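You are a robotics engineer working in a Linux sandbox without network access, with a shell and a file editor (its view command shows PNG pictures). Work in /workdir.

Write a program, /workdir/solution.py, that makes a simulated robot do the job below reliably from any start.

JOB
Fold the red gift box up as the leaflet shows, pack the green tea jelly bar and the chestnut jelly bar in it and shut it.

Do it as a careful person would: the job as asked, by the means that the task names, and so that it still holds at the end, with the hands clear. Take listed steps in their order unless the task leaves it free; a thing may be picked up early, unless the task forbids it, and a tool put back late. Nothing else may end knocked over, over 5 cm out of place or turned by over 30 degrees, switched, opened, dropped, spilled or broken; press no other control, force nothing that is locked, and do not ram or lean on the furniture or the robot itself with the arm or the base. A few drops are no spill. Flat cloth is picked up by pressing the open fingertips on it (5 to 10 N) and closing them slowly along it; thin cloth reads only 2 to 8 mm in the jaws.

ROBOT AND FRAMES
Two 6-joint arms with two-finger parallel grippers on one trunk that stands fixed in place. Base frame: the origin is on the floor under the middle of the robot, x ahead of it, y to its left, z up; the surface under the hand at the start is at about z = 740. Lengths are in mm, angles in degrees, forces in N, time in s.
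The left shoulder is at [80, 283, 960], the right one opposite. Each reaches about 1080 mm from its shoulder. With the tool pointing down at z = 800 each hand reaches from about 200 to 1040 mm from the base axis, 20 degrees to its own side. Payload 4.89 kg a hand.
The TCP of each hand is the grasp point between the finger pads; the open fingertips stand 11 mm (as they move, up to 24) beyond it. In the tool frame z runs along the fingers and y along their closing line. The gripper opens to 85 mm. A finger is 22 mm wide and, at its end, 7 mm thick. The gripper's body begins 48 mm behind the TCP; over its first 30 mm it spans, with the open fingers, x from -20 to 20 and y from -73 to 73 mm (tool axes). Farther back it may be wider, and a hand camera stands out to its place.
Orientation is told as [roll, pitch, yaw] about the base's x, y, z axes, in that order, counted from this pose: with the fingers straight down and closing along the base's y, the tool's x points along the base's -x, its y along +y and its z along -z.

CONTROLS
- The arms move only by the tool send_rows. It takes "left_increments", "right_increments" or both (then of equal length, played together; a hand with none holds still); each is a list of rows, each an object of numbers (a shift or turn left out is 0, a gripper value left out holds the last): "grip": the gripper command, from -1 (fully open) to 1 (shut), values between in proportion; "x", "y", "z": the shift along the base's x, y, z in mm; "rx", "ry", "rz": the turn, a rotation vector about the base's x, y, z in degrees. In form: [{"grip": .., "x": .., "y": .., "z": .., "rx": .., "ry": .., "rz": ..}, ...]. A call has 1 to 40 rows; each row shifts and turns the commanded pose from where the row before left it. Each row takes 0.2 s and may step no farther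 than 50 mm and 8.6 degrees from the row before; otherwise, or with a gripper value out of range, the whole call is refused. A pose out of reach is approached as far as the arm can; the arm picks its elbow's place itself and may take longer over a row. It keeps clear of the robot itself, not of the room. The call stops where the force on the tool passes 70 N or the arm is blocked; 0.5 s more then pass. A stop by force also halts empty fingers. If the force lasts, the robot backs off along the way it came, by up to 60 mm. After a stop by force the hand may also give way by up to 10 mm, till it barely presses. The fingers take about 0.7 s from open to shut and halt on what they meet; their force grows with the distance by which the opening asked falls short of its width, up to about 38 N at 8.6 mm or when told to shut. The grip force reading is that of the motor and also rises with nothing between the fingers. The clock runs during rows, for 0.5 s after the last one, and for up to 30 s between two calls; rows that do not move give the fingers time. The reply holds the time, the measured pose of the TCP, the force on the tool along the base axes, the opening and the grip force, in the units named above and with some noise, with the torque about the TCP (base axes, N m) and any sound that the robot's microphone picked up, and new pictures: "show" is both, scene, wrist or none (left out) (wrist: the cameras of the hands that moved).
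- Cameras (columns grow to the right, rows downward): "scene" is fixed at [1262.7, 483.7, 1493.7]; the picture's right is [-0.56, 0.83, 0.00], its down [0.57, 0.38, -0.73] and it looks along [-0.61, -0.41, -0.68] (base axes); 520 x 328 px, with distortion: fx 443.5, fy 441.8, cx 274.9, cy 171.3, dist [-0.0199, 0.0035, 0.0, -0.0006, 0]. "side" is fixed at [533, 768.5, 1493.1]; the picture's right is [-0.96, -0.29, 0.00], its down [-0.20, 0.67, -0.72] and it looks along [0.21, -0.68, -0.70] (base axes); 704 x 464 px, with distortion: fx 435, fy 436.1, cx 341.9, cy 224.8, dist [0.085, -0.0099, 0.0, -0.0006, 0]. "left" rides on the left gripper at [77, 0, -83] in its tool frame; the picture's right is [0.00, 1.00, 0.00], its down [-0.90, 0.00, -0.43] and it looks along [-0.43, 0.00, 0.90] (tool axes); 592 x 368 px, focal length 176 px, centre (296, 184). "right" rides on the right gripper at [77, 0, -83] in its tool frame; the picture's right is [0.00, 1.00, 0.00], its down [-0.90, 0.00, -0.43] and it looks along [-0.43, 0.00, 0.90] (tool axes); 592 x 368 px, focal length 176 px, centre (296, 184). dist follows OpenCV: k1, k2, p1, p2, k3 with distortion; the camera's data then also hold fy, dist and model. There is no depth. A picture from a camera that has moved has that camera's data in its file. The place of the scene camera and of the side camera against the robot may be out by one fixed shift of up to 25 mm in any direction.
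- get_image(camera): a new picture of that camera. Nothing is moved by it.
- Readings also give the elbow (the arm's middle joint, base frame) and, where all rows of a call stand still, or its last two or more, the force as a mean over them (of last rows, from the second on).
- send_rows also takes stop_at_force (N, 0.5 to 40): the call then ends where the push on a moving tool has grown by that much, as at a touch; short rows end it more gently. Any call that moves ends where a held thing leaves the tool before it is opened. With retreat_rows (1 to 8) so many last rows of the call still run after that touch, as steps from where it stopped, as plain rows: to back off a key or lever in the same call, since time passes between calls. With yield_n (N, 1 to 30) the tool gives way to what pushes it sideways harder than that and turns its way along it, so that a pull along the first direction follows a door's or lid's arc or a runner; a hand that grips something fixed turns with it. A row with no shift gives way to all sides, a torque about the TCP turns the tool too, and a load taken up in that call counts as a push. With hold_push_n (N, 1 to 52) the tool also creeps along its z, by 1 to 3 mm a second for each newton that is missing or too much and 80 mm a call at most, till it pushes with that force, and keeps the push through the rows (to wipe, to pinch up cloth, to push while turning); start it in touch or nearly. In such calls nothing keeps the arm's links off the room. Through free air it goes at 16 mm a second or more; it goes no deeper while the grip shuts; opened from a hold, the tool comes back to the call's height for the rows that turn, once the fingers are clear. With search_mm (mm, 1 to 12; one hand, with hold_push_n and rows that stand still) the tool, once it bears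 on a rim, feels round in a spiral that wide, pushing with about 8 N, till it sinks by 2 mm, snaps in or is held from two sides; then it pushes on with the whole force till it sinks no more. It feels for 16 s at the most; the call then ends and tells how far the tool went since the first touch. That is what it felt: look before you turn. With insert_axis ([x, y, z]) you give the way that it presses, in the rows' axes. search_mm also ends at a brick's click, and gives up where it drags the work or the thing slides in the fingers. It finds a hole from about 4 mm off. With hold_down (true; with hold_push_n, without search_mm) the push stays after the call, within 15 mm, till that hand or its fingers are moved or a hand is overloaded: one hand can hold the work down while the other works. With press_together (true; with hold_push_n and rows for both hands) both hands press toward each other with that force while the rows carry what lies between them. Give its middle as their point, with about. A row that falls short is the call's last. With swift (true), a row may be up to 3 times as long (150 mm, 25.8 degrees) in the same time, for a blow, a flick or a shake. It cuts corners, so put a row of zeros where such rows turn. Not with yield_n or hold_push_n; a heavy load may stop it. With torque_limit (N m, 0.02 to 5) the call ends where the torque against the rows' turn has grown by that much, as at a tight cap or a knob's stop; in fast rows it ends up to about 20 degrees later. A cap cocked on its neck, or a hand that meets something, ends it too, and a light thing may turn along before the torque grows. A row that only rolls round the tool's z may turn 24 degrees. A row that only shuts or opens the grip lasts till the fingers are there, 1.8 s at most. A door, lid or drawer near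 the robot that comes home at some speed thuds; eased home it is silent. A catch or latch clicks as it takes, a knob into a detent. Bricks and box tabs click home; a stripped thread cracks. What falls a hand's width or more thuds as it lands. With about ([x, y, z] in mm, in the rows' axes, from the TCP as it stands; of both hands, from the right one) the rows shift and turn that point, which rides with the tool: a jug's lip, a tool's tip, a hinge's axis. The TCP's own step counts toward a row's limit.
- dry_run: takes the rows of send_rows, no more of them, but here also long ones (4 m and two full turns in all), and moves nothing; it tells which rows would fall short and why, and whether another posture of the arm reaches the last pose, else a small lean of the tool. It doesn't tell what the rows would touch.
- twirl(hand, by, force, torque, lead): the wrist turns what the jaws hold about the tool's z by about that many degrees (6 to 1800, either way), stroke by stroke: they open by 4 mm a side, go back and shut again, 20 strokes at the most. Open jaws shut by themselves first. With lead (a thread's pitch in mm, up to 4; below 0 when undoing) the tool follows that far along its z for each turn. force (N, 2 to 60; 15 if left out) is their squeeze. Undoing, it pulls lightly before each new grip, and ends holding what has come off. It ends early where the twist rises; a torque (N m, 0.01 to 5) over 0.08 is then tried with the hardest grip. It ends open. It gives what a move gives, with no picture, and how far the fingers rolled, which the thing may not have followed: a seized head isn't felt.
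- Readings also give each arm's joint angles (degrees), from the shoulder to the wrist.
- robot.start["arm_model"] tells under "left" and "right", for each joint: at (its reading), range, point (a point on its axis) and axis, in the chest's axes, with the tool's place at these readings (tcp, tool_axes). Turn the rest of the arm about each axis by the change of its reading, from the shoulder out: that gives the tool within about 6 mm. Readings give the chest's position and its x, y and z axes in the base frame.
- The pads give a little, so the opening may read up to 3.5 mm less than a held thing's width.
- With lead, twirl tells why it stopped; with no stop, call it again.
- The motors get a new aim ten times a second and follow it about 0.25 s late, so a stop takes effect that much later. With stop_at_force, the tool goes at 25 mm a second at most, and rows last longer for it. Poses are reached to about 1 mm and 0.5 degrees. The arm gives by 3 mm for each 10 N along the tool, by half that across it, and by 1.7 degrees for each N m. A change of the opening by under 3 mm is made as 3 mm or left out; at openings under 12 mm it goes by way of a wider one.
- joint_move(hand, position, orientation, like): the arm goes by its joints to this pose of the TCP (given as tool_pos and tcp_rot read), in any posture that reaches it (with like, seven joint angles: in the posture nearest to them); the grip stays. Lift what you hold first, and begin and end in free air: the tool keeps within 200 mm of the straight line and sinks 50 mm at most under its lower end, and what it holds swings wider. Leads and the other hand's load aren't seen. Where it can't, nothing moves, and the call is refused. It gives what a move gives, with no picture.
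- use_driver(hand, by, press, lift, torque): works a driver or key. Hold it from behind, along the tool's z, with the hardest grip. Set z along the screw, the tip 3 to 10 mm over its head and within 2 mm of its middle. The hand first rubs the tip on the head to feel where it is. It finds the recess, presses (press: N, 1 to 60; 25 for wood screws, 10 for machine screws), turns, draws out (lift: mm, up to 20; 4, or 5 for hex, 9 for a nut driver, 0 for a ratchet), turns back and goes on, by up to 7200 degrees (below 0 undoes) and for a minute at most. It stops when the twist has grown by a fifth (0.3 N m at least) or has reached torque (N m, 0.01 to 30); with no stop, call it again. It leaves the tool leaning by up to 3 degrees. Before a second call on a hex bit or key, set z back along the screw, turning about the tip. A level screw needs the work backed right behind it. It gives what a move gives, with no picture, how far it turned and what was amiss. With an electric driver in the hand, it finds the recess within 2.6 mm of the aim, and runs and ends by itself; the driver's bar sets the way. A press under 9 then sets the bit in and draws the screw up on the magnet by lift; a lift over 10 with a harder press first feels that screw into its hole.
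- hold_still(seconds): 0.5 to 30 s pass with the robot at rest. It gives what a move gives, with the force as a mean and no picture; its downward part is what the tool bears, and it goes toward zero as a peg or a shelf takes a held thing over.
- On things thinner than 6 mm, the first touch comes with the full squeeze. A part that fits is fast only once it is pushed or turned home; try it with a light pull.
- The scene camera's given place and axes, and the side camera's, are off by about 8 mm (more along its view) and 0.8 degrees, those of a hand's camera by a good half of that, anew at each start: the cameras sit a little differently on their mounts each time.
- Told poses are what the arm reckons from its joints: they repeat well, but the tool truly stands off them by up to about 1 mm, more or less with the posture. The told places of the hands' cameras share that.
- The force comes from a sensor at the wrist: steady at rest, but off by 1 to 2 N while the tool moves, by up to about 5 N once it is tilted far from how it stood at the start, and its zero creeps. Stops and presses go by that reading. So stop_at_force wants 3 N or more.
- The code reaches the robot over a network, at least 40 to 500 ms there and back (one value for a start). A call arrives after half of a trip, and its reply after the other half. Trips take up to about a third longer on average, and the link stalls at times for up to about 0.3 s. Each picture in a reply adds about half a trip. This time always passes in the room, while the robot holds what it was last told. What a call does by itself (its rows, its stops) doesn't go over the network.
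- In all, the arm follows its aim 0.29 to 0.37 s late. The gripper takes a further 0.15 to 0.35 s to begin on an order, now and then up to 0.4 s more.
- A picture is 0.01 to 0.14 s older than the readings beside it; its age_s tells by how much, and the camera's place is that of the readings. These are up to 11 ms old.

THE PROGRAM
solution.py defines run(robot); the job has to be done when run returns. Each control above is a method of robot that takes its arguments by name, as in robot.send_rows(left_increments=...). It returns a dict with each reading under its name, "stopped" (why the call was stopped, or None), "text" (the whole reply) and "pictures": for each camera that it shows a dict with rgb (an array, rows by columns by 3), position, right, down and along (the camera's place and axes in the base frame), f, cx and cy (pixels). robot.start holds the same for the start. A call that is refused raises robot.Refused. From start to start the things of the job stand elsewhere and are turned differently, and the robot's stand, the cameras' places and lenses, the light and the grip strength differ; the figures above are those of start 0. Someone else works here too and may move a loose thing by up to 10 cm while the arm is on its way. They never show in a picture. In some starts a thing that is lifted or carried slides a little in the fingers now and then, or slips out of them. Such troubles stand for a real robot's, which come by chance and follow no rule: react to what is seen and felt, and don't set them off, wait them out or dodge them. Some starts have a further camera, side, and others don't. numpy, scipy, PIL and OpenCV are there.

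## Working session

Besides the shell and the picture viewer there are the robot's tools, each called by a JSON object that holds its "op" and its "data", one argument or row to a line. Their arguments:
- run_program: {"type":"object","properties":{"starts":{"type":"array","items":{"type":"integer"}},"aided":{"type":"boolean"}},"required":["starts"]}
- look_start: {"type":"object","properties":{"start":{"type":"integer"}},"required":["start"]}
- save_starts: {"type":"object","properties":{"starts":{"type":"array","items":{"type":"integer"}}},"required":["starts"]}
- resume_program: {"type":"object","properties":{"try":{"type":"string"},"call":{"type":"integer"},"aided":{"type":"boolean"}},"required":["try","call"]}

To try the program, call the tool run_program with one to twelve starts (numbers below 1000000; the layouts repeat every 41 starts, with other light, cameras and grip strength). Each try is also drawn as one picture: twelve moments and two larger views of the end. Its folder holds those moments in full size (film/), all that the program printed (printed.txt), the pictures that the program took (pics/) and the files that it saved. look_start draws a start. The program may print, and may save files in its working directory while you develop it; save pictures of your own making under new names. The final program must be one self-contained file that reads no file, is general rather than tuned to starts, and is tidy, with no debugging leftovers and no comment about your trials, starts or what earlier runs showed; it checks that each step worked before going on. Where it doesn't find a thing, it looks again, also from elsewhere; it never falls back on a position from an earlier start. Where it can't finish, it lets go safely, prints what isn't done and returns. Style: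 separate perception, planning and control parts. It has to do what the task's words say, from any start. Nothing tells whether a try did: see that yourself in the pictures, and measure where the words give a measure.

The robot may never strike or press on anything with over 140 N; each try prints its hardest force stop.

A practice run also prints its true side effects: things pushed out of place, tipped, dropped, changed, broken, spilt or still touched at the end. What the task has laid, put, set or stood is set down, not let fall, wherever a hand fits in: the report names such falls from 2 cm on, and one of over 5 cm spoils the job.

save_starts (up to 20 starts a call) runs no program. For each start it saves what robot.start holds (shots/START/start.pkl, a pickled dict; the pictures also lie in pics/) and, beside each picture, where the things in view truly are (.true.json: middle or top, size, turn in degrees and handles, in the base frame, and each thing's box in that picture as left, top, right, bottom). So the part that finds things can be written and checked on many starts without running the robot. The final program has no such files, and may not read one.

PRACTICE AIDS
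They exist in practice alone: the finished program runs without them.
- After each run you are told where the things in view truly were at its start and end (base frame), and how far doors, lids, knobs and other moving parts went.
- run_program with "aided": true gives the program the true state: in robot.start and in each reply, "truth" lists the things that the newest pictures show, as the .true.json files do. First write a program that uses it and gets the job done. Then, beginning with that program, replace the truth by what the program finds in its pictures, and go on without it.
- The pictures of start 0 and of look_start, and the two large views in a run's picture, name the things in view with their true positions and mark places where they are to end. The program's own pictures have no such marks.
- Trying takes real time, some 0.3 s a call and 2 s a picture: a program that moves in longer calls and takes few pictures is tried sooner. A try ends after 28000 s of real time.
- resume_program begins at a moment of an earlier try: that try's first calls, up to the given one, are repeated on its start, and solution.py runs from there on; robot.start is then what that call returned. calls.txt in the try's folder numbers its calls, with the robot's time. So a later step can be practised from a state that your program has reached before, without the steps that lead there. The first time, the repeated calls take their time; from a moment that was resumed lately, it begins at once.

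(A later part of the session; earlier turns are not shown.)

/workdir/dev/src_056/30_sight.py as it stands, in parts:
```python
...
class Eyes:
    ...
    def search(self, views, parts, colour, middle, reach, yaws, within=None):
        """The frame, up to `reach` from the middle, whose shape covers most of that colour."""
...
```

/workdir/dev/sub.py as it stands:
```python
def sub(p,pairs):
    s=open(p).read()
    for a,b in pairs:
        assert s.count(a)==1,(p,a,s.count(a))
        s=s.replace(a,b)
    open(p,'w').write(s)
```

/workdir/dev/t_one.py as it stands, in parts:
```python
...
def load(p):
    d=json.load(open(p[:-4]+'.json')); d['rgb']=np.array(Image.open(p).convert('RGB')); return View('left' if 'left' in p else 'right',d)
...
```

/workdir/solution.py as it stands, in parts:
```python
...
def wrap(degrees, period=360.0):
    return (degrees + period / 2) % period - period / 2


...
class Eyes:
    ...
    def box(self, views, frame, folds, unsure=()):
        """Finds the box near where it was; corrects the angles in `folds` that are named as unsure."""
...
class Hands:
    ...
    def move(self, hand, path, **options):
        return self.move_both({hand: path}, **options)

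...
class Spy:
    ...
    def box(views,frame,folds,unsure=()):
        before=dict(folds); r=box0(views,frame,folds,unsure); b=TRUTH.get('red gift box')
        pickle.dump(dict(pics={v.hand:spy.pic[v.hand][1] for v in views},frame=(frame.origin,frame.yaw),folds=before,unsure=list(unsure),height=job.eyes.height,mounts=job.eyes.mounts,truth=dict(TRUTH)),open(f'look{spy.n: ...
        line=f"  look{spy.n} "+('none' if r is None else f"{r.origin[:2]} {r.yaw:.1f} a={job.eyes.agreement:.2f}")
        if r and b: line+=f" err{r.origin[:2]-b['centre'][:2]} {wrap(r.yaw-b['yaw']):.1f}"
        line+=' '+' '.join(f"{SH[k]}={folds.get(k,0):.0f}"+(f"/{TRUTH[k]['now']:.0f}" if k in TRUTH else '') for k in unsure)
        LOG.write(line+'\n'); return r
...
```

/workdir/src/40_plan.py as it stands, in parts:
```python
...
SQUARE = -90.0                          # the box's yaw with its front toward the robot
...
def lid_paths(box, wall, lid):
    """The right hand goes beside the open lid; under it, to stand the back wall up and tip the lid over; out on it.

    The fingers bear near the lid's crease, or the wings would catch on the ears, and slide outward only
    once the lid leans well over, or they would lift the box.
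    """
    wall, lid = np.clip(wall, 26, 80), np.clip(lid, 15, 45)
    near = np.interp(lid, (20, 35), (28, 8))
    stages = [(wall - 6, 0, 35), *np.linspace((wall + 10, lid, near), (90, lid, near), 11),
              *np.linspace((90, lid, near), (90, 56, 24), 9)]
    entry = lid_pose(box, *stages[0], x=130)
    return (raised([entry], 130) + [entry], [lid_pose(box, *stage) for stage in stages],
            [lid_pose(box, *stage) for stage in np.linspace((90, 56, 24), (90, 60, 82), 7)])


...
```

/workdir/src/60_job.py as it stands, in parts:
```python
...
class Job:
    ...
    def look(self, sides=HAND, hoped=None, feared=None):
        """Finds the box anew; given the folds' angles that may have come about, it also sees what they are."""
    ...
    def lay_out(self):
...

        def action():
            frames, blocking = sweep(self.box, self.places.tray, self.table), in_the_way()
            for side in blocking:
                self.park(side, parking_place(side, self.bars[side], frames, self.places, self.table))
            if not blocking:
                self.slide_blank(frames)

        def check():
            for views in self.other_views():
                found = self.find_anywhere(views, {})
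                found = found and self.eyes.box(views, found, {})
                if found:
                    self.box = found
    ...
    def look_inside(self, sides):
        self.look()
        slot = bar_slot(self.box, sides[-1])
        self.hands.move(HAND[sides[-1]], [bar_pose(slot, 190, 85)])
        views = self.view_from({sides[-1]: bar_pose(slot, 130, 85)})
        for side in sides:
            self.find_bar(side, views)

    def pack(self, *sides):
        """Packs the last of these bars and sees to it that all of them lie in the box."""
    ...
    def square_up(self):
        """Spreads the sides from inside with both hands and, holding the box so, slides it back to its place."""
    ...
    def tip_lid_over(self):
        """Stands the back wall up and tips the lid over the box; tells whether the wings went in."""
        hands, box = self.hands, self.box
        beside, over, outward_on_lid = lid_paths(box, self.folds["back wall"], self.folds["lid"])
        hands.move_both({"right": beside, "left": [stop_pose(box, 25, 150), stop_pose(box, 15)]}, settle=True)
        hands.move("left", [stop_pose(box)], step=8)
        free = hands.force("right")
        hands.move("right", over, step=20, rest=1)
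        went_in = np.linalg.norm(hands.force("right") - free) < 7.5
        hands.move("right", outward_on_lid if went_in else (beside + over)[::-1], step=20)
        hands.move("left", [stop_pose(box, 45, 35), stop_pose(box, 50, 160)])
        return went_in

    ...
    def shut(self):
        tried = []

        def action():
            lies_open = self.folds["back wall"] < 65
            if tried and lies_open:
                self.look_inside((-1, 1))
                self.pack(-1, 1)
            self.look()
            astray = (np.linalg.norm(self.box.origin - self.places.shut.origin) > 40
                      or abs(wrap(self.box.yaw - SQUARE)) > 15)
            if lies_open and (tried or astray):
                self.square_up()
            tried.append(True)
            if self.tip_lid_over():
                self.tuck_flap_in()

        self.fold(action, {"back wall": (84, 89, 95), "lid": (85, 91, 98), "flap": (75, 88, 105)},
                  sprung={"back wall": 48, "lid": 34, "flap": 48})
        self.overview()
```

```bash
cd /workdir; python3 - <<'EOF'
import glob,re,numpy as np
for run in sorted(glob.glob('runs/059*')):
    L=[l for l in open(run+'/log.txt').read().split('\n') if 'get_image' not in l]
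    k=[i for i,l in enumerate(L) if l.startswith('== 13')][0]
    out=[]
    for i in range(k,len(L)):
        m=re.search(r'r\[2\d\] \[[^\]]*\] F(\[[^\]]*\])',L[i])
        if m and '(l F' in L[i]:
            f0=eval(re.search(r'\(r F(\[[^\]]*\])',L[i-1]).group(1)); out.append(round(float(np.linalg.norm(np.subtract(eval(m.group(1)),f0))),1))
    steps=[int(re.search(r'call (\d+)',l).group(1)) for l in L if l.startswith('==')]
    ag=[float(x) for x in re.findall(r'look\d+ .*? a=([\d.]+)','\n'.join(L))]
    print(run[5:],'lid dF',out,'calls',list(np.diff(steps).tolist()),'min a',sorted(ag)[:3])
    for l in L:
        if 'left the tool' in l: print('    ',l[:150])
EOF
grep -v get_image runs/059_start30/log.txt | sed -n '/== 11/,$p' | cut -c1-200 | head -60
```

```text
059_start15 lid dF [3.6] calls [14, 52, 20, 18, 17, 17, 32, 21, 18, 20, 18, 22, 22] min a [0.81, 0.86, 0.88]
059_start28 lid dF [3.1] calls [14, 41, 18, 18, 17, 17, 32, 20, 20, 20, 18, 41, 22] min a [0.83, 0.88, 0.93]
     142 t=280.1 (l F[1.5, 1.0, 24.0]) r[6] [604.0, -39.5, 804.4] F[0.5, 1.5, 3.5] g30.4/0.6 stopped in row 6 (right hand): the held thing left the tool; t
     247 t=464.3 l[16] [573.5, 217.1, 784.0] F[-0.4, -0.3, 0.4] g48.0/0.2 (r F[-0.7, 1.3, 1.0]) stopped in row 7 (left hand): the held thing left the tool;
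059_start29 lid dF [3.5] calls [14, 30, 21, 18, 17, 17, 32, 21, 18, 20, 18, 22, 22] min a [0.86, 0.88, 0.95]
     136 t=272.7 (l F[2.4, -0.3, 24.7]) r[6] [545.3, -40.3, 801.7] F[0.2, 1.0, 2.1] g30.8/0.1 stopped in row 6 (right hand): the held thing left the tool; 
059_start30 lid dF [2.9] calls [14, 65, 24, 21, 17, 17, 31, 20, 20, 20, 18, 22, 22] min a [0.85, 0.89, 0.89]
     152 t=289.6 (l F[-5.2, 0.0, 25.2]) r[40] [500.4, -78.3, 793.4] F[-1.0, -0.4, -1.8] g3.9/0.1 stopped in row 28 (right hand): the held thing left the to
059_start33 lid dF [2.8] calls [14, 30, 20, 18, 17, 17, 35, 21, 18, 20, 18, 22, 27] min a [0.85, 0.87, 0.95]
     135 t=275.5 (l F[2.1, 1.6, 23.6]) r[6] [597.7, -39.9, 802.8] F[1.8, 1.0, 3.4] g29.5/1.1 stopped in row 6 (right hand): the held thing left the tool; t
059_start34 lid dF [3.1] calls [14, 25, 21, 21, 17, 17, 32, 20, 21, 20, 18, 22, 22] min a [0.81, 0.83, 0.88]
     134 t=309.5 (l F[-1.1, 0.3, -0.9]) r[8] [639.3, -39.9, 785.8] F[0.4, -0.3, 0.5] g7.2/2.4 stopped in row 8 (right hand): the held thing left the tool; 
059_start36 lid dF [3.1] calls [14, 25, 18, 18, 17, 17, 32, 20, 20, 20, 18, 22, 56] min a [0.85, 0.87, 0.89]
     126 t=286.1 (l F[0.2, 1.8, 24.1]) r[6] [552.4, -41.0, 799.8] F[0.5, 0.0, 2.5] g30.7/0.1 stopped in row 6 (right hand): the held thing left the tool; t
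     253 t=533.5 (l F[0.4, 1.5, -1.6]) r[23] [562.2, -74.1, 835.9] F[0.4, -0.3, -0.5] g47.6/0.1 stopped in row 21 (right hand): the held thing left the too
059_start37 lid dF [3.4] calls [14, 14, 20, 18, 17, 17, 35, 21, 20, 20, 18, 41, 41] min a [0.85, 0.87, 0.88]
     119 t=258.0 (l F[1.5, 0.9, 23.7]) r[6] [596.6, -40.2, 805.1] F[-1.5, 0.7, 1.7] g31.4/2.3 stopped in row 6 (right hand): the held thing left the tool; 
     123 t=266.9 l[5] [587.7, 58.2, 826.5] F[1.0, 0.7, 0.3] g0.0/22.8 (r F[-0.6, 0.6, 2.8]) stopped in row 5 (right hand): the held thing left the tool; th
     226 t=447.5 l[20] [575.7, 294.4, 783.9] F[0.0, 0.2, 0.0] g47.9/0.5 (r F[0.5, 0.4, -0.3]) stopped in row 8 (left hand): the held thing left the tool; t
     267 t=518.0 (l F[1.1, 0.4, 0.5]) r[22] [704.8, -278.2, 784.4] F[-0.1, -0.4, 1.4] g46.9/0.1 stopped in row 5 (right hand): the held thing left the tool
059_start38 lid dF [2.7] calls [14, 52, 18, 18, 17, 17, 30, 20, 18, 20, 18, 22, 60] min a [0.82, 0.85, 0.85]
     160 t=311.7 l[2] [538.0, 49.5, 816.5] F[1.0, 1.3, 3.8] g0.0/16.9 (r F[-1.0, 0.3, 0.7]) stopped in row 2 (right hand): the held thing left the tool; th
     276 t=512.4 (l F[1.0, -1.0, 0.5]) r[16] [580.5, -221.0, 783.7] F[-0.1, -0.2, 0.3] g47.6/0.0 stopped in row 7 (right hand): the held thing left the too
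     295 t=541.8 (l F[1.3, -0.2, 0.9]) r[13] [574.9, -128.1, 835.2] F[-0.5, 0.0, 0.6] g48.4/0.1 stopped in row 9 (right hand): the held thing left the tool
059_start39 lid dF [3.2] calls [14, 41, 20, 18, 17, 17, 34, 21, 18, 20, 18, 22, 22] min a [0.83, 0.84, 0.89]
     121 t=247.5 (l F[-2.7, 0.8, 24.1]) r[40] [496.5, -79.6, 794.4] F[-0.4, 0.1, -0.5] g4.0/0.2 stopped in row 28 (right hand): the held thing left the too
     144 t=304.7 (l F[-2.3, 1.3, 23.6]) r[6] [550.7, -40.1, 803.6] F[0.6, -0.2, 3.3] g30.4/0.3 stopped in row 6 (right hand): the held thing left the tool;
     147 t=313.6 (l F[-1.4, 0.5, -1.6]) r[8] [537.9, -39.8, 786.5] F[0.2, -0.7, 0.7] g8.0/3.7 stopped in row 8 (right hand): the held thing left the tool; 
== 11 pack the green tea jelly bar after call 267 t=513.0
268 t=515.2 l[3] [583.1, 120.9, 975.5] F[-2.0, -0.6, 0.1] g0.0/27.2 r[3] [583.4, -123.2, 975.4] F[-2.8, -1.9, -0.9] g0.0/28.1 
  look270 [563.6  -0.6] -90.8 a=0.99 err[-0.4  0.4] 0.2 
271 t=518.8 l[12] [777.6, 385.9, 938.4] F[0.4, -0.5, -0.2] g85.0/0.0 (r F[-2.6, -1.7, -0.8]) 
272 t=520.6 l[5] [778.2, 385.8, 838.8] F[0.2, 0.4, 0.0] g72.5/0.0 (r F[-2.7, -1.7, -0.9]) 
  bar273 green [777.1 384.3] -90.0 a=0.83 err[1.1 0.3] -0.0
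274 t=522.1 l[3] [776.7, 384.4, 794.1] F[0.3, 0.0, -0.1] g72.5/0.1 (r F[-2.1, -1.7, -0.5]) 
  bar275 green [774.9 384.2] -90.1 a=0.79 err[-1.1  0.2] -0.1
276 t=523.5 l[2] [775.7, 384.5, 794.5] F[0.4, -0.1, 0.1] g72.5/0.1 (r F[-2.0, -1.9, -0.2]) 
277 t=525.5 l[6] [774.9, 384.3, 768.8] F[0.2, 0.0, 0.5] g72.5/0.0 (r F[-2.1, -1.7, -0.2]) 
278 t=528.0 l[6] [774.9, 384.2, 768.9] F[0.8, -0.1, 0.4] g51.9/17.5 (r F[-2.3, -1.5, -0.2]) 
279 t=533.6 l[24] [566.4, 34.4, 834.8] F[0.4, 0.4, -1.4] g51.9/17.4 (r F[-2.3, -1.4, -1.0]) 
280 t=536.7 l[12] [566.7, 34.2, 778.3] F[0.1, -0.2, -1.4] g51.9/16.9 (r F[-2.0, -1.6, -0.8]) 
281 t=538.6 l[8] [566.5, 34.1, 771.3] F[0.5, -0.1, -1.5] g51.9/16.8 (r F[-2.1, -1.5, -1.0]) stopped in row 6 (left hand): F
282 t=540.3 l[4] [566.6, 34.1, 771.3] F[0.2, -0.2, 0.0] g58.5/0.0 (r F[-1.9, -1.4, -1.2]) 
283 t=542.1 l[5] [566.0, 34.4, 881.1] F[0.2, -0.3, -0.5] g58.5/0.1 (r F[-2.2, -1.5, -0.9]) 
284 t=545.7 l[14] [583.0, 121.6, 976.2] F[-2.3, -0.9, -0.2] g0.0/28.5 r[14] [583.4, -123.4, 975.3] F[-2.5, -1.6, -0.8] g0.0/28.3 
  look286 [563.6  -0.7] -90.8 a=0.99 err[-0.4  0.3] 0.2 
287 t=549.4 l[12] [565.9, 34.4, 958.4] F[0.4, 0.4, -0.2] g85.0/0.0 (r F[-2.5, -2.1, -0.9]) 
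288 t=550.9 l[4] [566.6, 33.9, 897.9] F[0.0, 0.1, 0.4] g85.0/0.2 (r F[-2.4, -2.1, -0.7]) 
  bar289 green [567.8  35. ] -90.6 a=2.43 err[-0.2  1. ] 0.4
== 12 pack the chestnut jelly bar after call 289 t=550.9
290 t=554.7 l[14] [582.9, 121.7, 975.6] F[-2.1, -1.1, -0.1] g0.0/25.8 r[14] [583.8, -122.1, 976.5] F[-3.0, -2.3, -1.4] g0.0/28.5 
  look292 [563.7  -0.7] -90.8 a=0.99 err[-0.3  0.3] 0.2 
293 t=558.4 (l F[-1.8, -1.1, 0.1]) r[12] [728.9, -336.3, 938.3] F[-0.4, 0.5, -0.8] g85.0/0.1 
294 t=560.2 (l F[-2.2, -0.8, 0.1]) r[5] [728.3, -336.0, 837.4] F[-0.3, 0.3, -1.2] g72.2/0.0 
  bar295 yellow [ 728.4 -334.6] -89.7 a=1.00 err[1.4 1.4] 0.3
296 t=561.7 (l F[-2.2, -1.0, 0.0]) r[3] [728.9, -334.8, 794.9] F[-0.8, 0.9, -1.1] g72.2/0.0 
  bar297 yellow [ 728.1 -334.5] -89.8 a=1.00 err[1.1 1.5] 0.2
298 t=563.1 (l F[-1.9, -0.8, 0.1]) r[2] [728.0, -334.6, 794.2] F[-1.0, 0.6, -0.9] g72.2/0.1 
299 t=565.0 (l F[-1.9, -1.0, 0.1]) r[6] [728.0, -334.7, 769.1] F[-0.9, 0.1, -0.5] g72.2/0.1 
300 t=568.1 (l F[-2.1, -0.7, 0.1]) r[6] [728.0, -334.7, 769.2] F[-1.5, 0.0, 1.9] g51.9/20.3 
301 t=573.0 (l F[-1.8, -0.7, 0.0]) r[21] [565.1, -35.3, 834.5] F[-0.8, 0.1, -3.0] g51.9/21.0 
302 t=576.2 (l F[-2.1, -0.8, -0.1]) r[12] [565.4, -35.1, 778.4] F[-0.9, 0.0, -2.4] g51.9/20.4 
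303 t=578.1 (l F[-2.0, -0.7, 0.0]) r[8] [565.5, -35.2, 771.3] F[-0.7, -0.1, -2.2] g51.9/20.9 stopped in row 6 (right hand): F
304 t=580.0 (l F[-2.1, -1.0, -0.2]) r[4] [565.5, -35.2, 771.3] F[-1.0, -0.1, -0.8] g58.5/0.1 
305 t=581.8 (l F[-2.1, -0.9, 0.2]) r[5] [565.5, -35.4, 881.7] F[-0.6, -0.1, -2.1] g58.5/0.0 
306 t=585.3 l[14] [584.1, 121.6, 976.4] F[-2.6, -0.7, -0.3] g0.0/25.3 r[14] [583.2, -122.9, 976.4] F[-2.7, -0.9, -1.0] g0.0/26.8 
  look308 [563.4  -0.6] -90.8 a=0.99 err[-0.6  0.4] 0.2 
309 t=589.0 (l F[-2.2, -0.9, -0.3]) r[12] [565.2, -35.4, 958.6] F[-1.7, 0.7, -2.1] g85.0/0.0 
310 t=590.5 (l F[-2.0, -0.9, 0.1]) r[4] [565.3, -35.1, 898.3] F[-0.6, -0.1, -1.1] g85.0/0.1 
  bar311 green [570.  39.] -90.3 a=1.60 err[2. 3.] 0.7
  bar311 yellow [567.6 -33. ] -90.4 a=1.04 err[3.6 2. ] 0.6
== 13 shut the lid after call 311 t=590.5
312 t=594.4 l[14] [582.9, 120.8, 975.5] F[-2.0, -0.8, 0.3] g0.0/25.7 r[14] [583.3, -123.3, 975.1] F[-2.1, -0.8, -1.2] g0.0/26.7 
  look314 [563.6  -0.9] -90.8 a=0.99 err[-0.4  0.1] 0.2 
315 t=599.1 l[17] [459.5, -59.6, 784.2] F[0.4, -1.2, -0.9] g0.0/25.6 r[17] [714.1, -152.7, 764.5] F[-2.8, -2.6, -1.3] g0.0/26.1 
316 t=600.4 l[2] [475.0, -59.9, 784.5] F[-1.1, -1.4, -1.2] g0.0/25.3 (r F[-2.7, -2.6, -1.1]) 
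317 t=606.4 (l F[-2.7, -0.9, -1.6]) r[26] [614.0, -91.4, 828.7] F[-0.3, -2.8, 0.6] g0.0/26.6 
318 t=608.5 (l F[-1.5, -1.5, -1.2]) r[7] [561.5, -90.0, 855.5] F[-3.0, -2.7, -1.4] g0.0/26.0 
319 t=610.3 l[5] [424.9, -58.6, 914.0] F[0.5, -1.2, -1.3] g0.0/25.4 (r F[-2.9, -3.0, -1.3]) 
320 t=612.0 l[5] [469.4, 6.9, 872.5] F[0.4, -1.3, -0.4] g0.0/25.4 (r F[-2.8, -2.6, -0.7]) 
321 t=614.2 l[7] [498.5, 6.6, 840.2] F[-1.7, -1.4, -0.5] g0.0/24.8 (r F[-1.8, -2.6, 0.0]) 
322 t=616.2 l[6] [489.5, 7.0, 820.4] F[-0.8, -1.3, -0.8] g0.0/24.7 r[6] [549.5, -90.5, 834.7] F[-1.5, -2.0, 1.1] g0.0/26.5 
323 t=617.7 l[3] [455.8, 7.5, 907.2] F[0.5, -1.1, -1.0] g0.0/25.3 (r F[-2.2, -2.5, 0.1]) 
324 t=620.9 (l F[0.5, -1.4, -0.9]) r[12] [544.5, -90.6, 811.0] F[-3.7, -1.9, 0.8] g0.0/26.8 
325 t=622.8 (l F[0.5, -1.2, -1.0]) r[6] [544.5, -90.5, 900.8] F[-3.2, -2.7, -0.7] g0.0/26.0 
326 t=626.4 l[14] [583.5, 119.9, 975.1] F[-1.9, -1.0, 0.4] g0.0/25.8 r[14] [583.3, -124.0, 976.5] F[-2.6, -0.7, -1.8] g0.0/27.2 
  look328 [563.7  -1.6] -91.1 a=0.98 err[-0.3  0.4] -0.1 BW=87/88 LID=91/92 FL=88/88
  look328 none BW=48/88 LID=34/92 FL=48/88
```

```bash
cd /workdir; sed -i 's/free) < 7.5/free) < 6.5/' src/60_job.py; ls dev/*.png runs | head -20; ls runs/00*/pics 2>/dev/null | head -30; grep -l leaflet -r dev/*.py
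```

```text
dev/m1.png
dev/m2.png

runs:
003_start0
004_start8
005_start8
006_start8
007_start8
008_start8
009_start8
010_start8
011_start8
012_start8
013_start8
014_start8
015_start8
016_start8
017_start8
018_start8
runs/003_start0/pics:
000_left.json
000_left.png
000_right.json
000_right.png
000_scene.json
000_scene.png
000_side.json
000_side.png
003_right.json
003_right.png
006_right.json
006_right.png
008_right.json
008_right.png
010_right.json
010_right.png
013_right.json
013_right.png
015_right.json
015_right.png
017_right.json
017_right.png
019_right.json
019_right.png
022_right.json
022_right.png
024_right.json
024_right.png
026_right.json
```

```bash
cd /workdir; ls -t /tmp/*.png | head -50 | tr '\n' ' '; ls runs/00[1-4]* -d; ls runs/*start0 -d; ls runs/003_start0; python3 - <<'EOF'
from PIL import Image
import glob
fs=sorted(glob.glob('runs/003_start0/pics/*_right.png'))[1:10]
im=Image.new('RGB',(592*3,368*3))
for i,f in enumerate(fs): im.paste(Image.open(f).convert('RGB'),(592*(i%3),368*(i//3)))
im.resize((1332,828)).save('/tmp/a.png')
EOF
```

```text
/tmp/a.png /tmp/a1.png /tmp/tables.png /tmp/tb.png runs/003_start0
runs/004_start8
runs/003_start0
blank0.pkl
blank1.pkl
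blank2.pkl
blank3.pkl
blank4.pkl
blank5.pkl
blank6.pkl
blank7.pkl
calls.txt
film
film.png
leaf0.pkl
leaf1.pkl
leaf10.pkl
leaf11.pkl
leaf2.pkl
leaf3.pkl
leaf4.pkl
leaf5.pkl
leaf6.pkl
leaf7.pkl
leaf8.pkl
leaf9.pkl
pics
printed.txt
solution.py
```

```bash
cd /workdir; python3 - <<'EOF'
from PIL import Image
import pickle
im=Image.new('RGB',(592*3,368*4))
for i in range(12):
    d=pickle.load(open(f'runs/003_start0/leaf{i}.pkl','rb'))
    while 'rgb' not in d: d=d.get('pictures') or list(d.values())[0]
    im.paste(Image.fromarray(d['rgb']),(592*(i%3),368*(i//3)))
im.save('/tmp/a.png')
EOF
```

```text
Traceback (most recent call last):
  File "<stdin>", line 6, in <module>
AttributeError: 'tuple' object has no attribute 'get'
```

View /tmp/a.png

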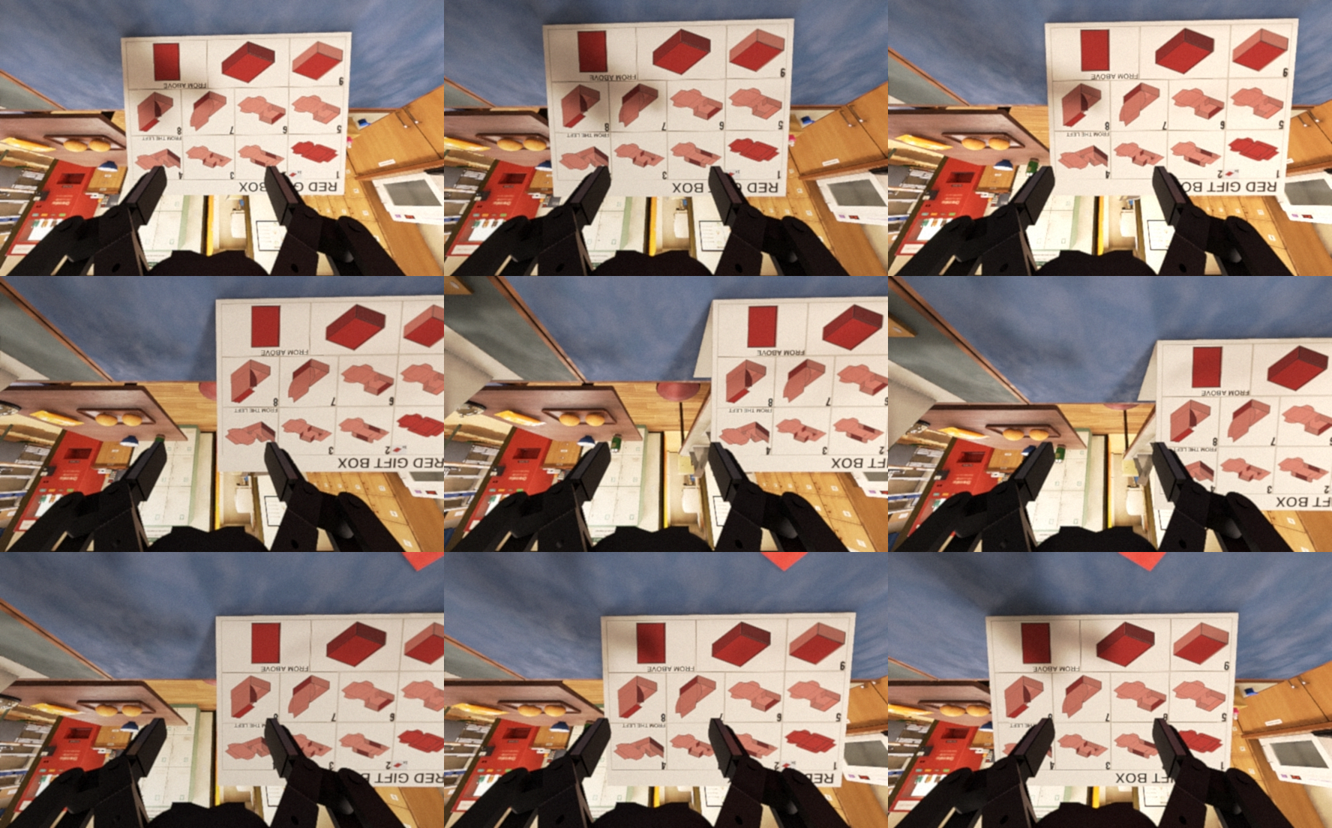

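```bash
cd /workdir; python3 - <<'EOF'
from PIL import Image
import glob
fs=sorted(glob.glob('runs/003_start0/pics/*_right.png'))[1:10]
im=Image.open(fs[2]).convert('RGB').crop((200,15,560,270)).rotate(180).resize((1440,1020),Image.LANCZOS)
im.save('/tmp/a.png')
EOF
```

```text
(no output)
```

View /tmp/a.png

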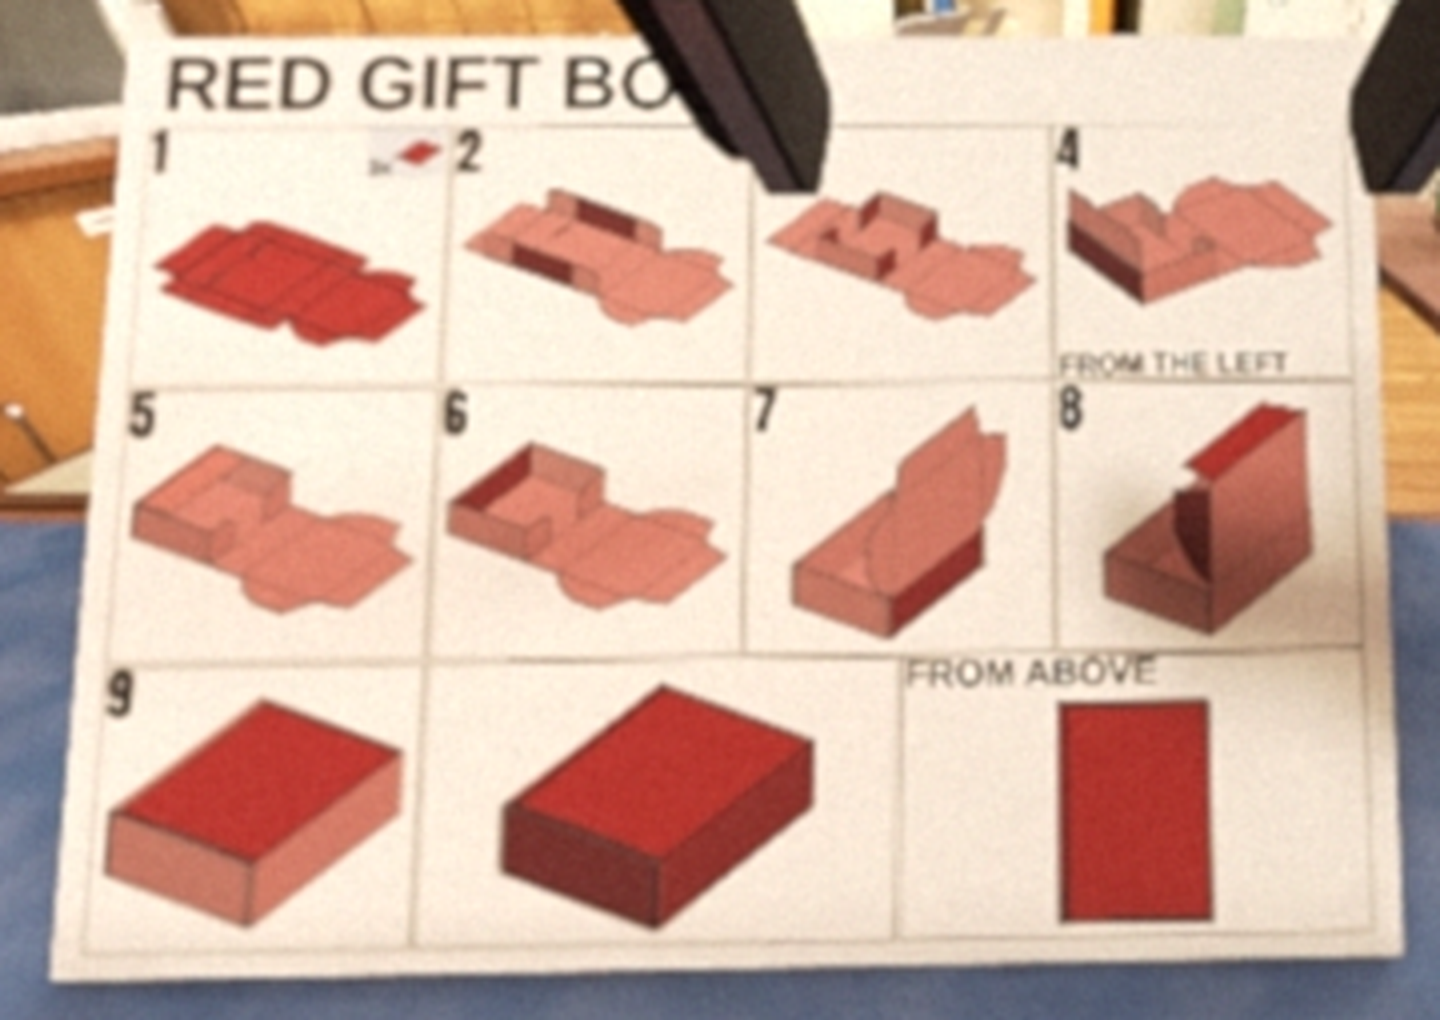

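```bash
cd /workdir; python3 - <<'EOF'
import sys; sys.path.insert(0,'dev')
from sub import sub
sub('src/60_job.py',[('''        tried = []

        def action():
            lies_open = self.folds["back wall"] < 65
            if tried and lies_open:
                self.look_inside((-1, 1))
                self.pack(-1, 1)
            self.look()
            astray = (np.linalg.norm(self.box.origin - self.places.shut.origin) > 40
                      or abs(wrap(self.box.yaw - SQUARE)) > 15)
            if lies_open and (tried or astray):
                self.square_up()
            tried.append(True)
''','''        def action():
            lies_open = self.folds["back wall"] < 65
            sprang_back = lies_open and self.folds["lid"] > 8
            if sprang_back:
                self.look_inside((-1, 1))
                self.pack(-1, 1)
            self.look()
            astray = (np.linalg.norm(self.box.origin - self.places.shut.origin) > 40
                      or abs(wrap(self.box.yaw - SQUARE)) > 15)
            if sprang_back or (lies_open and astray):
                self.square_up()
'''),('outward_on_lid = ','slide_out = '),('hands.move("right", outward_on_lid if','hands.move("right", slide_out if'),
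('''        """Stands the back wall up and tips the lid over the box; tells whether the wings went in."""
''','''        """Stands the back wall up and tips the lid over; lets it back if a wing lands on a side that leans in."""
''')])
sub('src/40_plan.py',[('''    """The right hand goes beside the open lid; under it, to stand the back wall up and tip the lid over; out on it.
''','''    """The right hand's three paths: beside the open lid, under it till it tips over the box, and outward on it.
''')])
EOF
cat src/*.py > solution.py; python3 -c "import ast;ast.parse(open('solution.py').read())"; awk 'length>120' solution.py; python3 -m pyflakes solution.py 2>&1 | head -3; grep -n "lid=\|LID=" /dev/null; grep -h "BW=.*LID=" runs/05[69]*/log.txt | grep -v none | grep -E "BW=[23][0-9]/" | awk '{print $NF}' | sort | uniq -c; sed -n '/def square_up/,$p' solution.py
```

```text
python3.13: No module named pyflakes
     11 LID=-0/-1
     16 LID=-1/-1
      1 LID=-1/-2
      2 LID=-2/-1
      4 LID=0/-1
      2 LID=0/-2
      1 LID=3/-2
      1 LID=4/-1
    def square_up(self):
        """Spreads the sides from inside with both hands and, holding the box so, slides it back to its place."""
        hands, box, place = self.hands, self.box, self.places.shut
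        hands.move_both(spread_paths([box], (75, 150), (62, 38)), settle=True)
        hands.move_both(spread_paths([box], (84, 38)), step=2, stop_at_force=4)
        width = np.linalg.norm(hands.point("left", TIP) - hands.point("right", TIP))
        frames = [Frame(box.origin + share * (place.origin - box.origin), box.yaw + share * wrap(place.yaw - box.yaw))
                  for share in np.linspace(0, 1, 9)]
        hands.move_both(spread_paths(frames, (width / 2 + 1, 38)), step=15)
        hands.move_both(spread_paths([place], (62, 38), (75, 150)))
        self.box = place
        self.look()

    def tip_lid_over(self):
        """Stands the back wall up and tips the lid over; lets it back if a wing lands on a side that leans in."""
        hands, box = self.hands, self.box
        beside, over, slide_out = lid_paths(box, self.folds["back wall"], self.folds["lid"])
        hands.move_both({"right": beside, "left": [stop_pose(box, 25, 150), stop_pose(box, 15)]}, settle=True)
        hands.move("left", [stop_pose(box)], step=8)
        free = hands.force("right")
        hands.move("right", over, step=20, rest=1)
        went_in = np.linalg.norm(hands.force("right") - free) < 6.5
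        hands.move("right", slide_out if went_in else (beside + over)[::-1], step=20)
        hands.move("left", [stop_pose(box, 45, 35), stop_pose(box, 50, 160)])
        return went_in

    def tuck_flap_in(self):
        """The left hand bends the flap in behind the front wall while the right one presses the lid down."""
        hands, box = self.hands, self.box
        hands.move("left", [tuck_pose(box, 60, 50, off=45), tuck_pose(box, 60, 50, off=12)], settle=True)
        hands.move("left", [tuck_pose(box, 60, flap) for flap in range(50, 117, 11)])
        stages = [(62, 116, 30), (64, 116, 30), (67, 116, 30), (70, 116, 30), (73, 114, 24), (76, 108, 18)]
        hands.move_both({"right": [lid_pose(box, 90, stage[0]) for stage in stages],
                         "left": [tuck_pose(box, *stage) for stage in stages]})
        hands.move("left", [tuck_pose(box, 76, 108, 18, off=15), tuck_pose(box, 60, 50, off=50)])
        hands.move("right", [lid_pose(box, 90, lid) for lid in (80, 84, 88, 91)], step=3, rest=1, stop_at_force=8)
        hands.shift("right", 90 * UP, step=15)

    def shut(self):
        def action():
            lies_open = self.folds["back wall"] < 65
            sprang_back = lies_open and self.folds["lid"] > 8
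            if sprang_back:
                self.look_inside((-1, 1))
                self.pack(-1, 1)
            self.look()
            astray = (np.linalg.norm(self.box.origin - self.places.shut.origin) > 40
                      or abs(wrap(self.box.yaw - SQUARE)) > 15)
            if sprang_back or (lies_open and astray):
                self.square_up()
            if self.tip_lid_over():
                self.tuck_flap_in()

        self.fold(action, {"back wall": (84, 89, 95), "lid": (85, 91, 98), "flap": (75, 88, 105)},
                  sprung={"back wall": 48, "lid": 34, "flap": 48})
        self.overview()


def run(robot):
    job = Job(robot)
    steps = job.steps()
    for index, (what, step) in enumerate(steps):
        try:
            step()
        except (Failed, robot.Refused) as trouble:
            print(f"Could not {what}: {trouble}.")
            print("Not done:", "; ".join(name for name, _ in steps[index:]) + ".")
            try:
                job.back_off()
            except (Failed, robot.Refused) as trouble:
                print("The hands are not clear:", trouble)
            return
    print("The box is folded, both bars are in it and the lid is shut.")
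```

{"op": "run_program", "data": {
  "starts": [1000,1001,1002,1003,1004,1005,1006,1007,1008,1009]
}}

```text
start 1000: the program ran to its end; ended at 645 s after 305 calls; force stops 0; side effects: none; picture: runs/060_start1000/film.png
truly, at the start (base frame, mm): red gift box middle [652.0, -103.0, 741.0], turned 175.0 degrees; green tea jelly bar middle [778.0, 272.0, 751.0], turned -6.0 degrees; red gift box inside top [652.0, -104.0, 742.0], turned 175.0 degrees; chestnut jelly bar middle [565.0, -388.0, 753.0], turned -122.0 degrees; red gift box lid flap middle [628.0, -363.0, 741.0], turned to -0.1 degrees (shut 90.0, open 0.0); red gift box left lid wing middle [742.0, -294.0, 741.0], turned to 0.0 degrees (shut 90.0, open 0.0); red gift box lid middle [636.0, -280.0, 741.0], turned to 0.0 degrees (shut 90.0, open 0.0); red gift box left back ear middle [760.0, -204.0, 741.0], turned to 0.0 degrees (shut 90.0, open 0.0); red gift box back wall middle [644.0, -194.0, 741.0], turned to -0.0 degrees (shut 90.0, open 0.0); red gift box right lid wing middle [529.0, -274.0, 741.0], turned to 0.0 degrees (shut 90.0, open 0.0); red gift box right front ear middle [545.0, -1.0, 741.0], turned to 0.0 degrees (shut 90.0, open 0.0); red gift box inner wall middle [666.0, 43.0, 741.0], turned to -0.0 degrees (shut 90.0, open 0.0); red gift box wall top middle [664.0, 15.0, 741.0], turned to -0.0 degrees (shut 90.0, open 0.0); red gift box right back ear middle [528.0, -182.0, 741.0], turned to 0.0 degrees (shut 90.0, open 0.0); red gift box front wall middle [661.0, -13.0, 741.0], turned to -0.0 degrees (shut 90.0, open 0.0); red gift box left side middle [769.0, -114.0, 741.0], turned to -0.0 degrees (shut 90.0, open 0.0)
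truly, at the end (base frame, mm): red gift box middle [569.0, -4.0, 741.0], turned -93.0 degrees; green tea jelly bar middle [571.0, 31.0, 753.0], turned 87.0 degrees; red gift box inside top [570.0, -5.0, 742.0], turned -93.0 degrees; chestnut jelly bar middle [566.0, -39.0, 753.0], turned -93.0 degrees; red gift box right lid wing middle [566.0, -93.0, 773.0], turned to 88.0 degrees (shut 90.0, open 0.0); red gift box left lid wing middle [576.0, 83.0, 773.0], turned to 88.0 degrees (shut 90.0, open 0.0); red gift box right side middle [563.0, -96.0, 767.0], turned to 89.3 degrees (shut 90.0, open 0.0); red gift box left side middle [574.0, 87.0, 767.0], turned to 89.3 degrees (shut 90.0, open 0.0); red gift box right back ear middle [627.0, -72.0, 767.0], turned to 89.6 degrees (shut 90.0, open 0.0); red gift box left front ear middle [510.0, 61.0, 767.0], turned to 89.6 degrees (shut 90.0, open 0.0); red gift box lid middle [574.0, -5.0, 792.0], turned to 92.8 degrees (shut 90.0, open 0.0); red gift box right front ear middle [503.0, -63.0, 767.0], turned to 89.6 degrees (shut 90.0, open 0.0); red gift box left back ear middle [635.0, 55.0, 767.0], turned to 89.6 degrees (shut 90.0, open 0.0); red gift box wall top middle [506.0, -1.0, 793.0], turned to 86.1 degrees (shut 90.0, open 0.0); red gift box back wall middle [634.0, -8.0, 767.0], turned to 87.7 degrees (shut 90.0, open 0.0); red gift box lid flap middle [512.0, -1.0, 770.0], turned to 87.0 degrees (shut 90.0, open 0.0)
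truly, parts that move: red gift box lid flap turns from 90 (shut) to 0 (open) degrees: -0.1 at the start, -0.2 to 106.8 on the way, 87 at the end; red gift box left lid wing turns from 90 (shut) to 0 (open) degrees: 0 at the start, 0 to 88 on the way, 88 at the end; red gift box lid turns from 90 (shut) to 0 (open) degrees: 0 at the start, -1.5 to 92.8 on the way, 92.8 at the end; red gift box left back ear turns from 90 (shut) to 0 (open) degrees: 0 at the start, -36.4 to 90.1 on the way, 89.6 at the end; red gift box back wall turns from 90 (shut) to 0 (open) degrees: -0 at the start, -0.8 to 90.5 on the way, 87.7 at the end; red gift box right lid wing turns from 90 (shut) to 0 (open) degrees: 0 at the start, 0 to 90.3 on the way, 88 at the end; red gift box right front ear turns from 90 (shut) to 0 (open) degrees: 0 at the start, -33 to 141 on the way, 89.6 at the end; red gift box inner wall turns from 90 (shut) to 0 (open) degrees: -0 at the start, -0 to 125 on the way, 93.1 at the end
The box is folded, both bars are in it and the lid is shut.

start 1001: the program ran to its end; ended at 620 s after 313 calls; force stops 0; side effects: none; picture: runs/060_start1001/film.png
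truly, at the start (base frame, mm): red gift box middle [691.0, 18.0, 741.0], turned 119.0 degrees; green tea jelly bar middle [662.0, 312.0, 751.0], turned 49.0 degrees; red gift box inside top [690.0, 18.0, 742.0], turned 119.0 degrees; chestnut jelly bar middle [600.0, -334.0, 751.0], turned 125.0 degrees; red gift box left lid wing middle [583.0, -162.0, 741.0], turned to 0.0 degrees (shut 90.0, open 0.0); red gift box lid flap middle [462.0, -106.0, 741.0], turned to -0.0 degrees (shut 90.0, open 0.0); red gift box lid middle [535.0, -67.0, 741.0], turned to 0.0 degrees (shut 90.0, open 0.0); red gift box right side middle [635.0, 121.0, 741.0], turned to -0.0 degrees (shut 90.0, open 0.0); red gift box left back ear middle [668.0, -127.0, 741.0], turned to 0.0 degrees (shut 90.0, open 0.0); red gift box right back ear middle [556.0, 78.0, 741.0], turned to 0.0 degrees (shut 90.0, open 0.0); red gift box right front ear middle [715.0, 165.0, 741.0], turned to -0.0 degrees (shut 90.0, open 0.0); red gift box back wall middle [611.0, -25.0, 741.0], turned to -0.0 degrees (shut 90.0, open 0.0); red gift box right lid wing middle [480.0, 26.0, 741.0], turned to 0.0 degrees (shut 90.0, open 0.0); red gift box left side middle [747.0, -84.0, 741.0], turned to -0.0 degrees (shut 90.0, open 0.0); red gift box front wall middle [770.0, 62.0, 741.0], turned to -0.0 degrees (shut 90.0, open 0.0); red gift box wall top middle [795.0, 75.0, 741.0], turned to -0.0 degrees (shut 90.0, open 0.0)
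truly, at the end (base frame, mm): red gift box middle [568.0, -3.0, 741.0], turned -92.0 degrees; green tea jelly bar middle [572.0, 32.0, 753.0], turned 88.0 degrees; red gift box inside top [570.0, -3.0, 742.0], turned -92.0 degrees; chestnut jelly bar middle [569.0, -37.0, 753.0], turned 89.0 degrees; red gift box right lid wing middle [569.0, -91.0, 772.0], turned to 88.0 degrees (shut 90.0, open 0.0); red gift box left lid wing middle [573.0, 86.0, 772.0], turned to 88.0 degrees (shut 90.0, open 0.0); red gift box right side middle [566.0, -94.0, 767.0], turned to 89.4 degrees (shut 90.0, open 0.0); red gift box left side middle [571.0, 89.0, 767.0], turned to 89.4 degrees (shut 90.0, open 0.0); red gift box right back ear middle [629.0, -68.0, 767.0], turned to 89.6 degrees (shut 90.0, open 0.0); red gift box left back ear middle [633.0, 59.0, 767.0], turned to 89.6 degrees (shut 90.0, open 0.0); red gift box right front ear middle [504.0, -63.0, 767.0], turned to 89.6 degrees (shut 90.0, open 0.0); red gift box left front ear middle [508.0, 61.0, 767.0], turned to 89.6 degrees (shut 90.0, open 0.0); red gift box lid middle [574.0, -3.0, 792.0], turned to 93.4 degrees (shut 90.0, open 0.0); red gift box wall top middle [506.0, -1.0, 793.0], turned to 86.4 degrees (shut 90.0, open 0.0); red gift box back wall middle [634.0, -4.0, 767.0], turned to 87.8 degrees (shut 90.0, open 0.0); red gift box lid flap middle [512.0, -1.0, 768.0], turned to 86.5 degrees (shut 90.0, open 0.0)
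truly, parts that move: red gift box left lid wing turns from 90 (shut) to 0 (open) degrees: 0 at the start, 0 to 88 on the way, 88 at the end; red gift box lid flap turns from 90 (shut) to 0 (open) degrees: -0 at the start, -0 to 107.9 on the way, 86.5 at the end; red gift box lid turns from 90 (shut) to 0 (open) degrees: 0 at the start, -1.5 to 93.4 on the way, 93.4 at the end; red gift box right side turns from 90 (shut) to 0 (open) degrees: -0 at the start, -0 to 89.4 on the way, 89.4 at the end; red gift box left back ear turns from 90 (shut) to 0 (open) degrees: 0 at the start, -34.8 to 90.5 on the way, 89.6 at the end; red gift box right back ear turns from 90 (shut) to 0 (open) degrees: 0 at the start, -34.2 to 90.1 on the way, 89.6 at the end; red gift box right front ear turns from 90 (shut) to 0 (open) degrees: -0 at the start, -32.4 to 140 on the way, 89.6 at the end; red gift box back wall turns from 90 (shut) to 0 (open) degrees: -0 at the start, -0.1 to 90.5 on the way, 87.8 at the end
The box is folded, both bars are in it and the lid is shut.

start 1002: the program ran to its end; ended at 641 s after 323 calls; force stops 0; side effects: none; picture: runs/060_start1002/film.png
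truly, at the start (base frame, mm): red gift box middle [751.0, -21.0, 741.0], turned 6.0 degrees; green tea jelly bar middle [624.0, 299.0, 751.0], turned -140.0 degrees; red gift box inside top [751.0, -20.0, 742.0], turned 6.0 degrees; chestnut jelly bar middle [755.0, -274.0, 751.0], turned 103.0 degrees; red gift box lid flap middle [726.0, 238.0, 741.0], turned to -0.0 degrees (shut 90.0, open 0.0); red gift box left lid wing middle [627.0, 149.0, 741.0], turned to 0.0 degrees (shut 90.0, open 0.0); red gift box lid middle [734.0, 156.0, 741.0], turned to 0.0 degrees (shut 90.0, open 0.0); red gift box inner wall middle [766.0, -167.0, 741.0], turned to -0.0 degrees (shut 90.0, open 0.0); red gift box left back ear middle [626.0, 57.0, 741.0], turned to 0.0 degrees (shut 90.0, open 0.0); red gift box back wall middle [743.0, 69.0, 741.0], turned to -0.0 degrees (shut 90.0, open 0.0); red gift box right lid wing middle [841.0, 170.0, 741.0], turned to 0.0 degrees (shut 90.0, open 0.0); red gift box wall top middle [763.0, -140.0, 741.0], turned to -0.0 degrees (shut 90.0, open 0.0); red gift box left front ear middle [644.0, -123.0, 741.0], turned to -0.0 degrees (shut 90.0, open 0.0); red gift box front wall middle [760.0, -111.0, 741.0], turned to -0.0 degrees (shut 90.0, open 0.0); green plug middle [830.0, -586.0, 747.0], turned -90.0 degrees; red gift box right back ear middle [859.0, 80.0, 741.0], turned to 0.0 degrees (shut 90.0, open 0.0)
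truly, at the end (base frame, mm): red gift box middle [564.0, -2.0, 741.0], turned -91.0 degrees; green tea jelly bar middle [566.0, 35.0, 753.0], turned -90.0 degrees; red gift box inside top [565.0, -2.0, 742.0], turned -91.0 degrees; chestnut jelly bar middle [568.0, -37.0, 753.0], turned 88.0 degrees; red gift box right lid wing middle [564.0, -90.0, 773.0], turned to 88.0 degrees (shut 90.0, open 0.0); red gift box left lid wing middle [568.0, 86.0, 773.0], turned to 88.0 degrees (shut 90.0, open 0.0); red gift box right back ear middle [625.0, -67.0, 767.0], turned to 89.6 degrees (shut 90.0, open 0.0); red gift box left back ear middle [628.0, 60.0, 767.0], turned to 89.6 degrees (shut 90.0, open 0.0); red gift box right side middle [562.0, -93.0, 767.0], turned to 89.2 degrees (shut 90.0, open 0.0); red gift box left side middle [566.0, 89.0, 767.0], turned to 89.2 degrees (shut 90.0, open 0.0); red gift box lid middle [569.0, -2.0, 793.0], turned to 92.3 degrees (shut 90.0, open 0.0); red gift box back wall middle [629.0, -3.0, 767.0], turned to 87.7 degrees (shut 90.0, open 0.0); red gift box right front ear middle [500.0, -63.0, 767.0], turned to 89.6 degrees (shut 90.0, open 0.0); red gift box left front ear middle [503.0, 61.0, 767.0], turned to 89.6 degrees (shut 90.0, open 0.0); red gift box wall top middle [501.0, -1.0, 793.0], turned to 85.8 degrees (shut 90.0, open 0.0)
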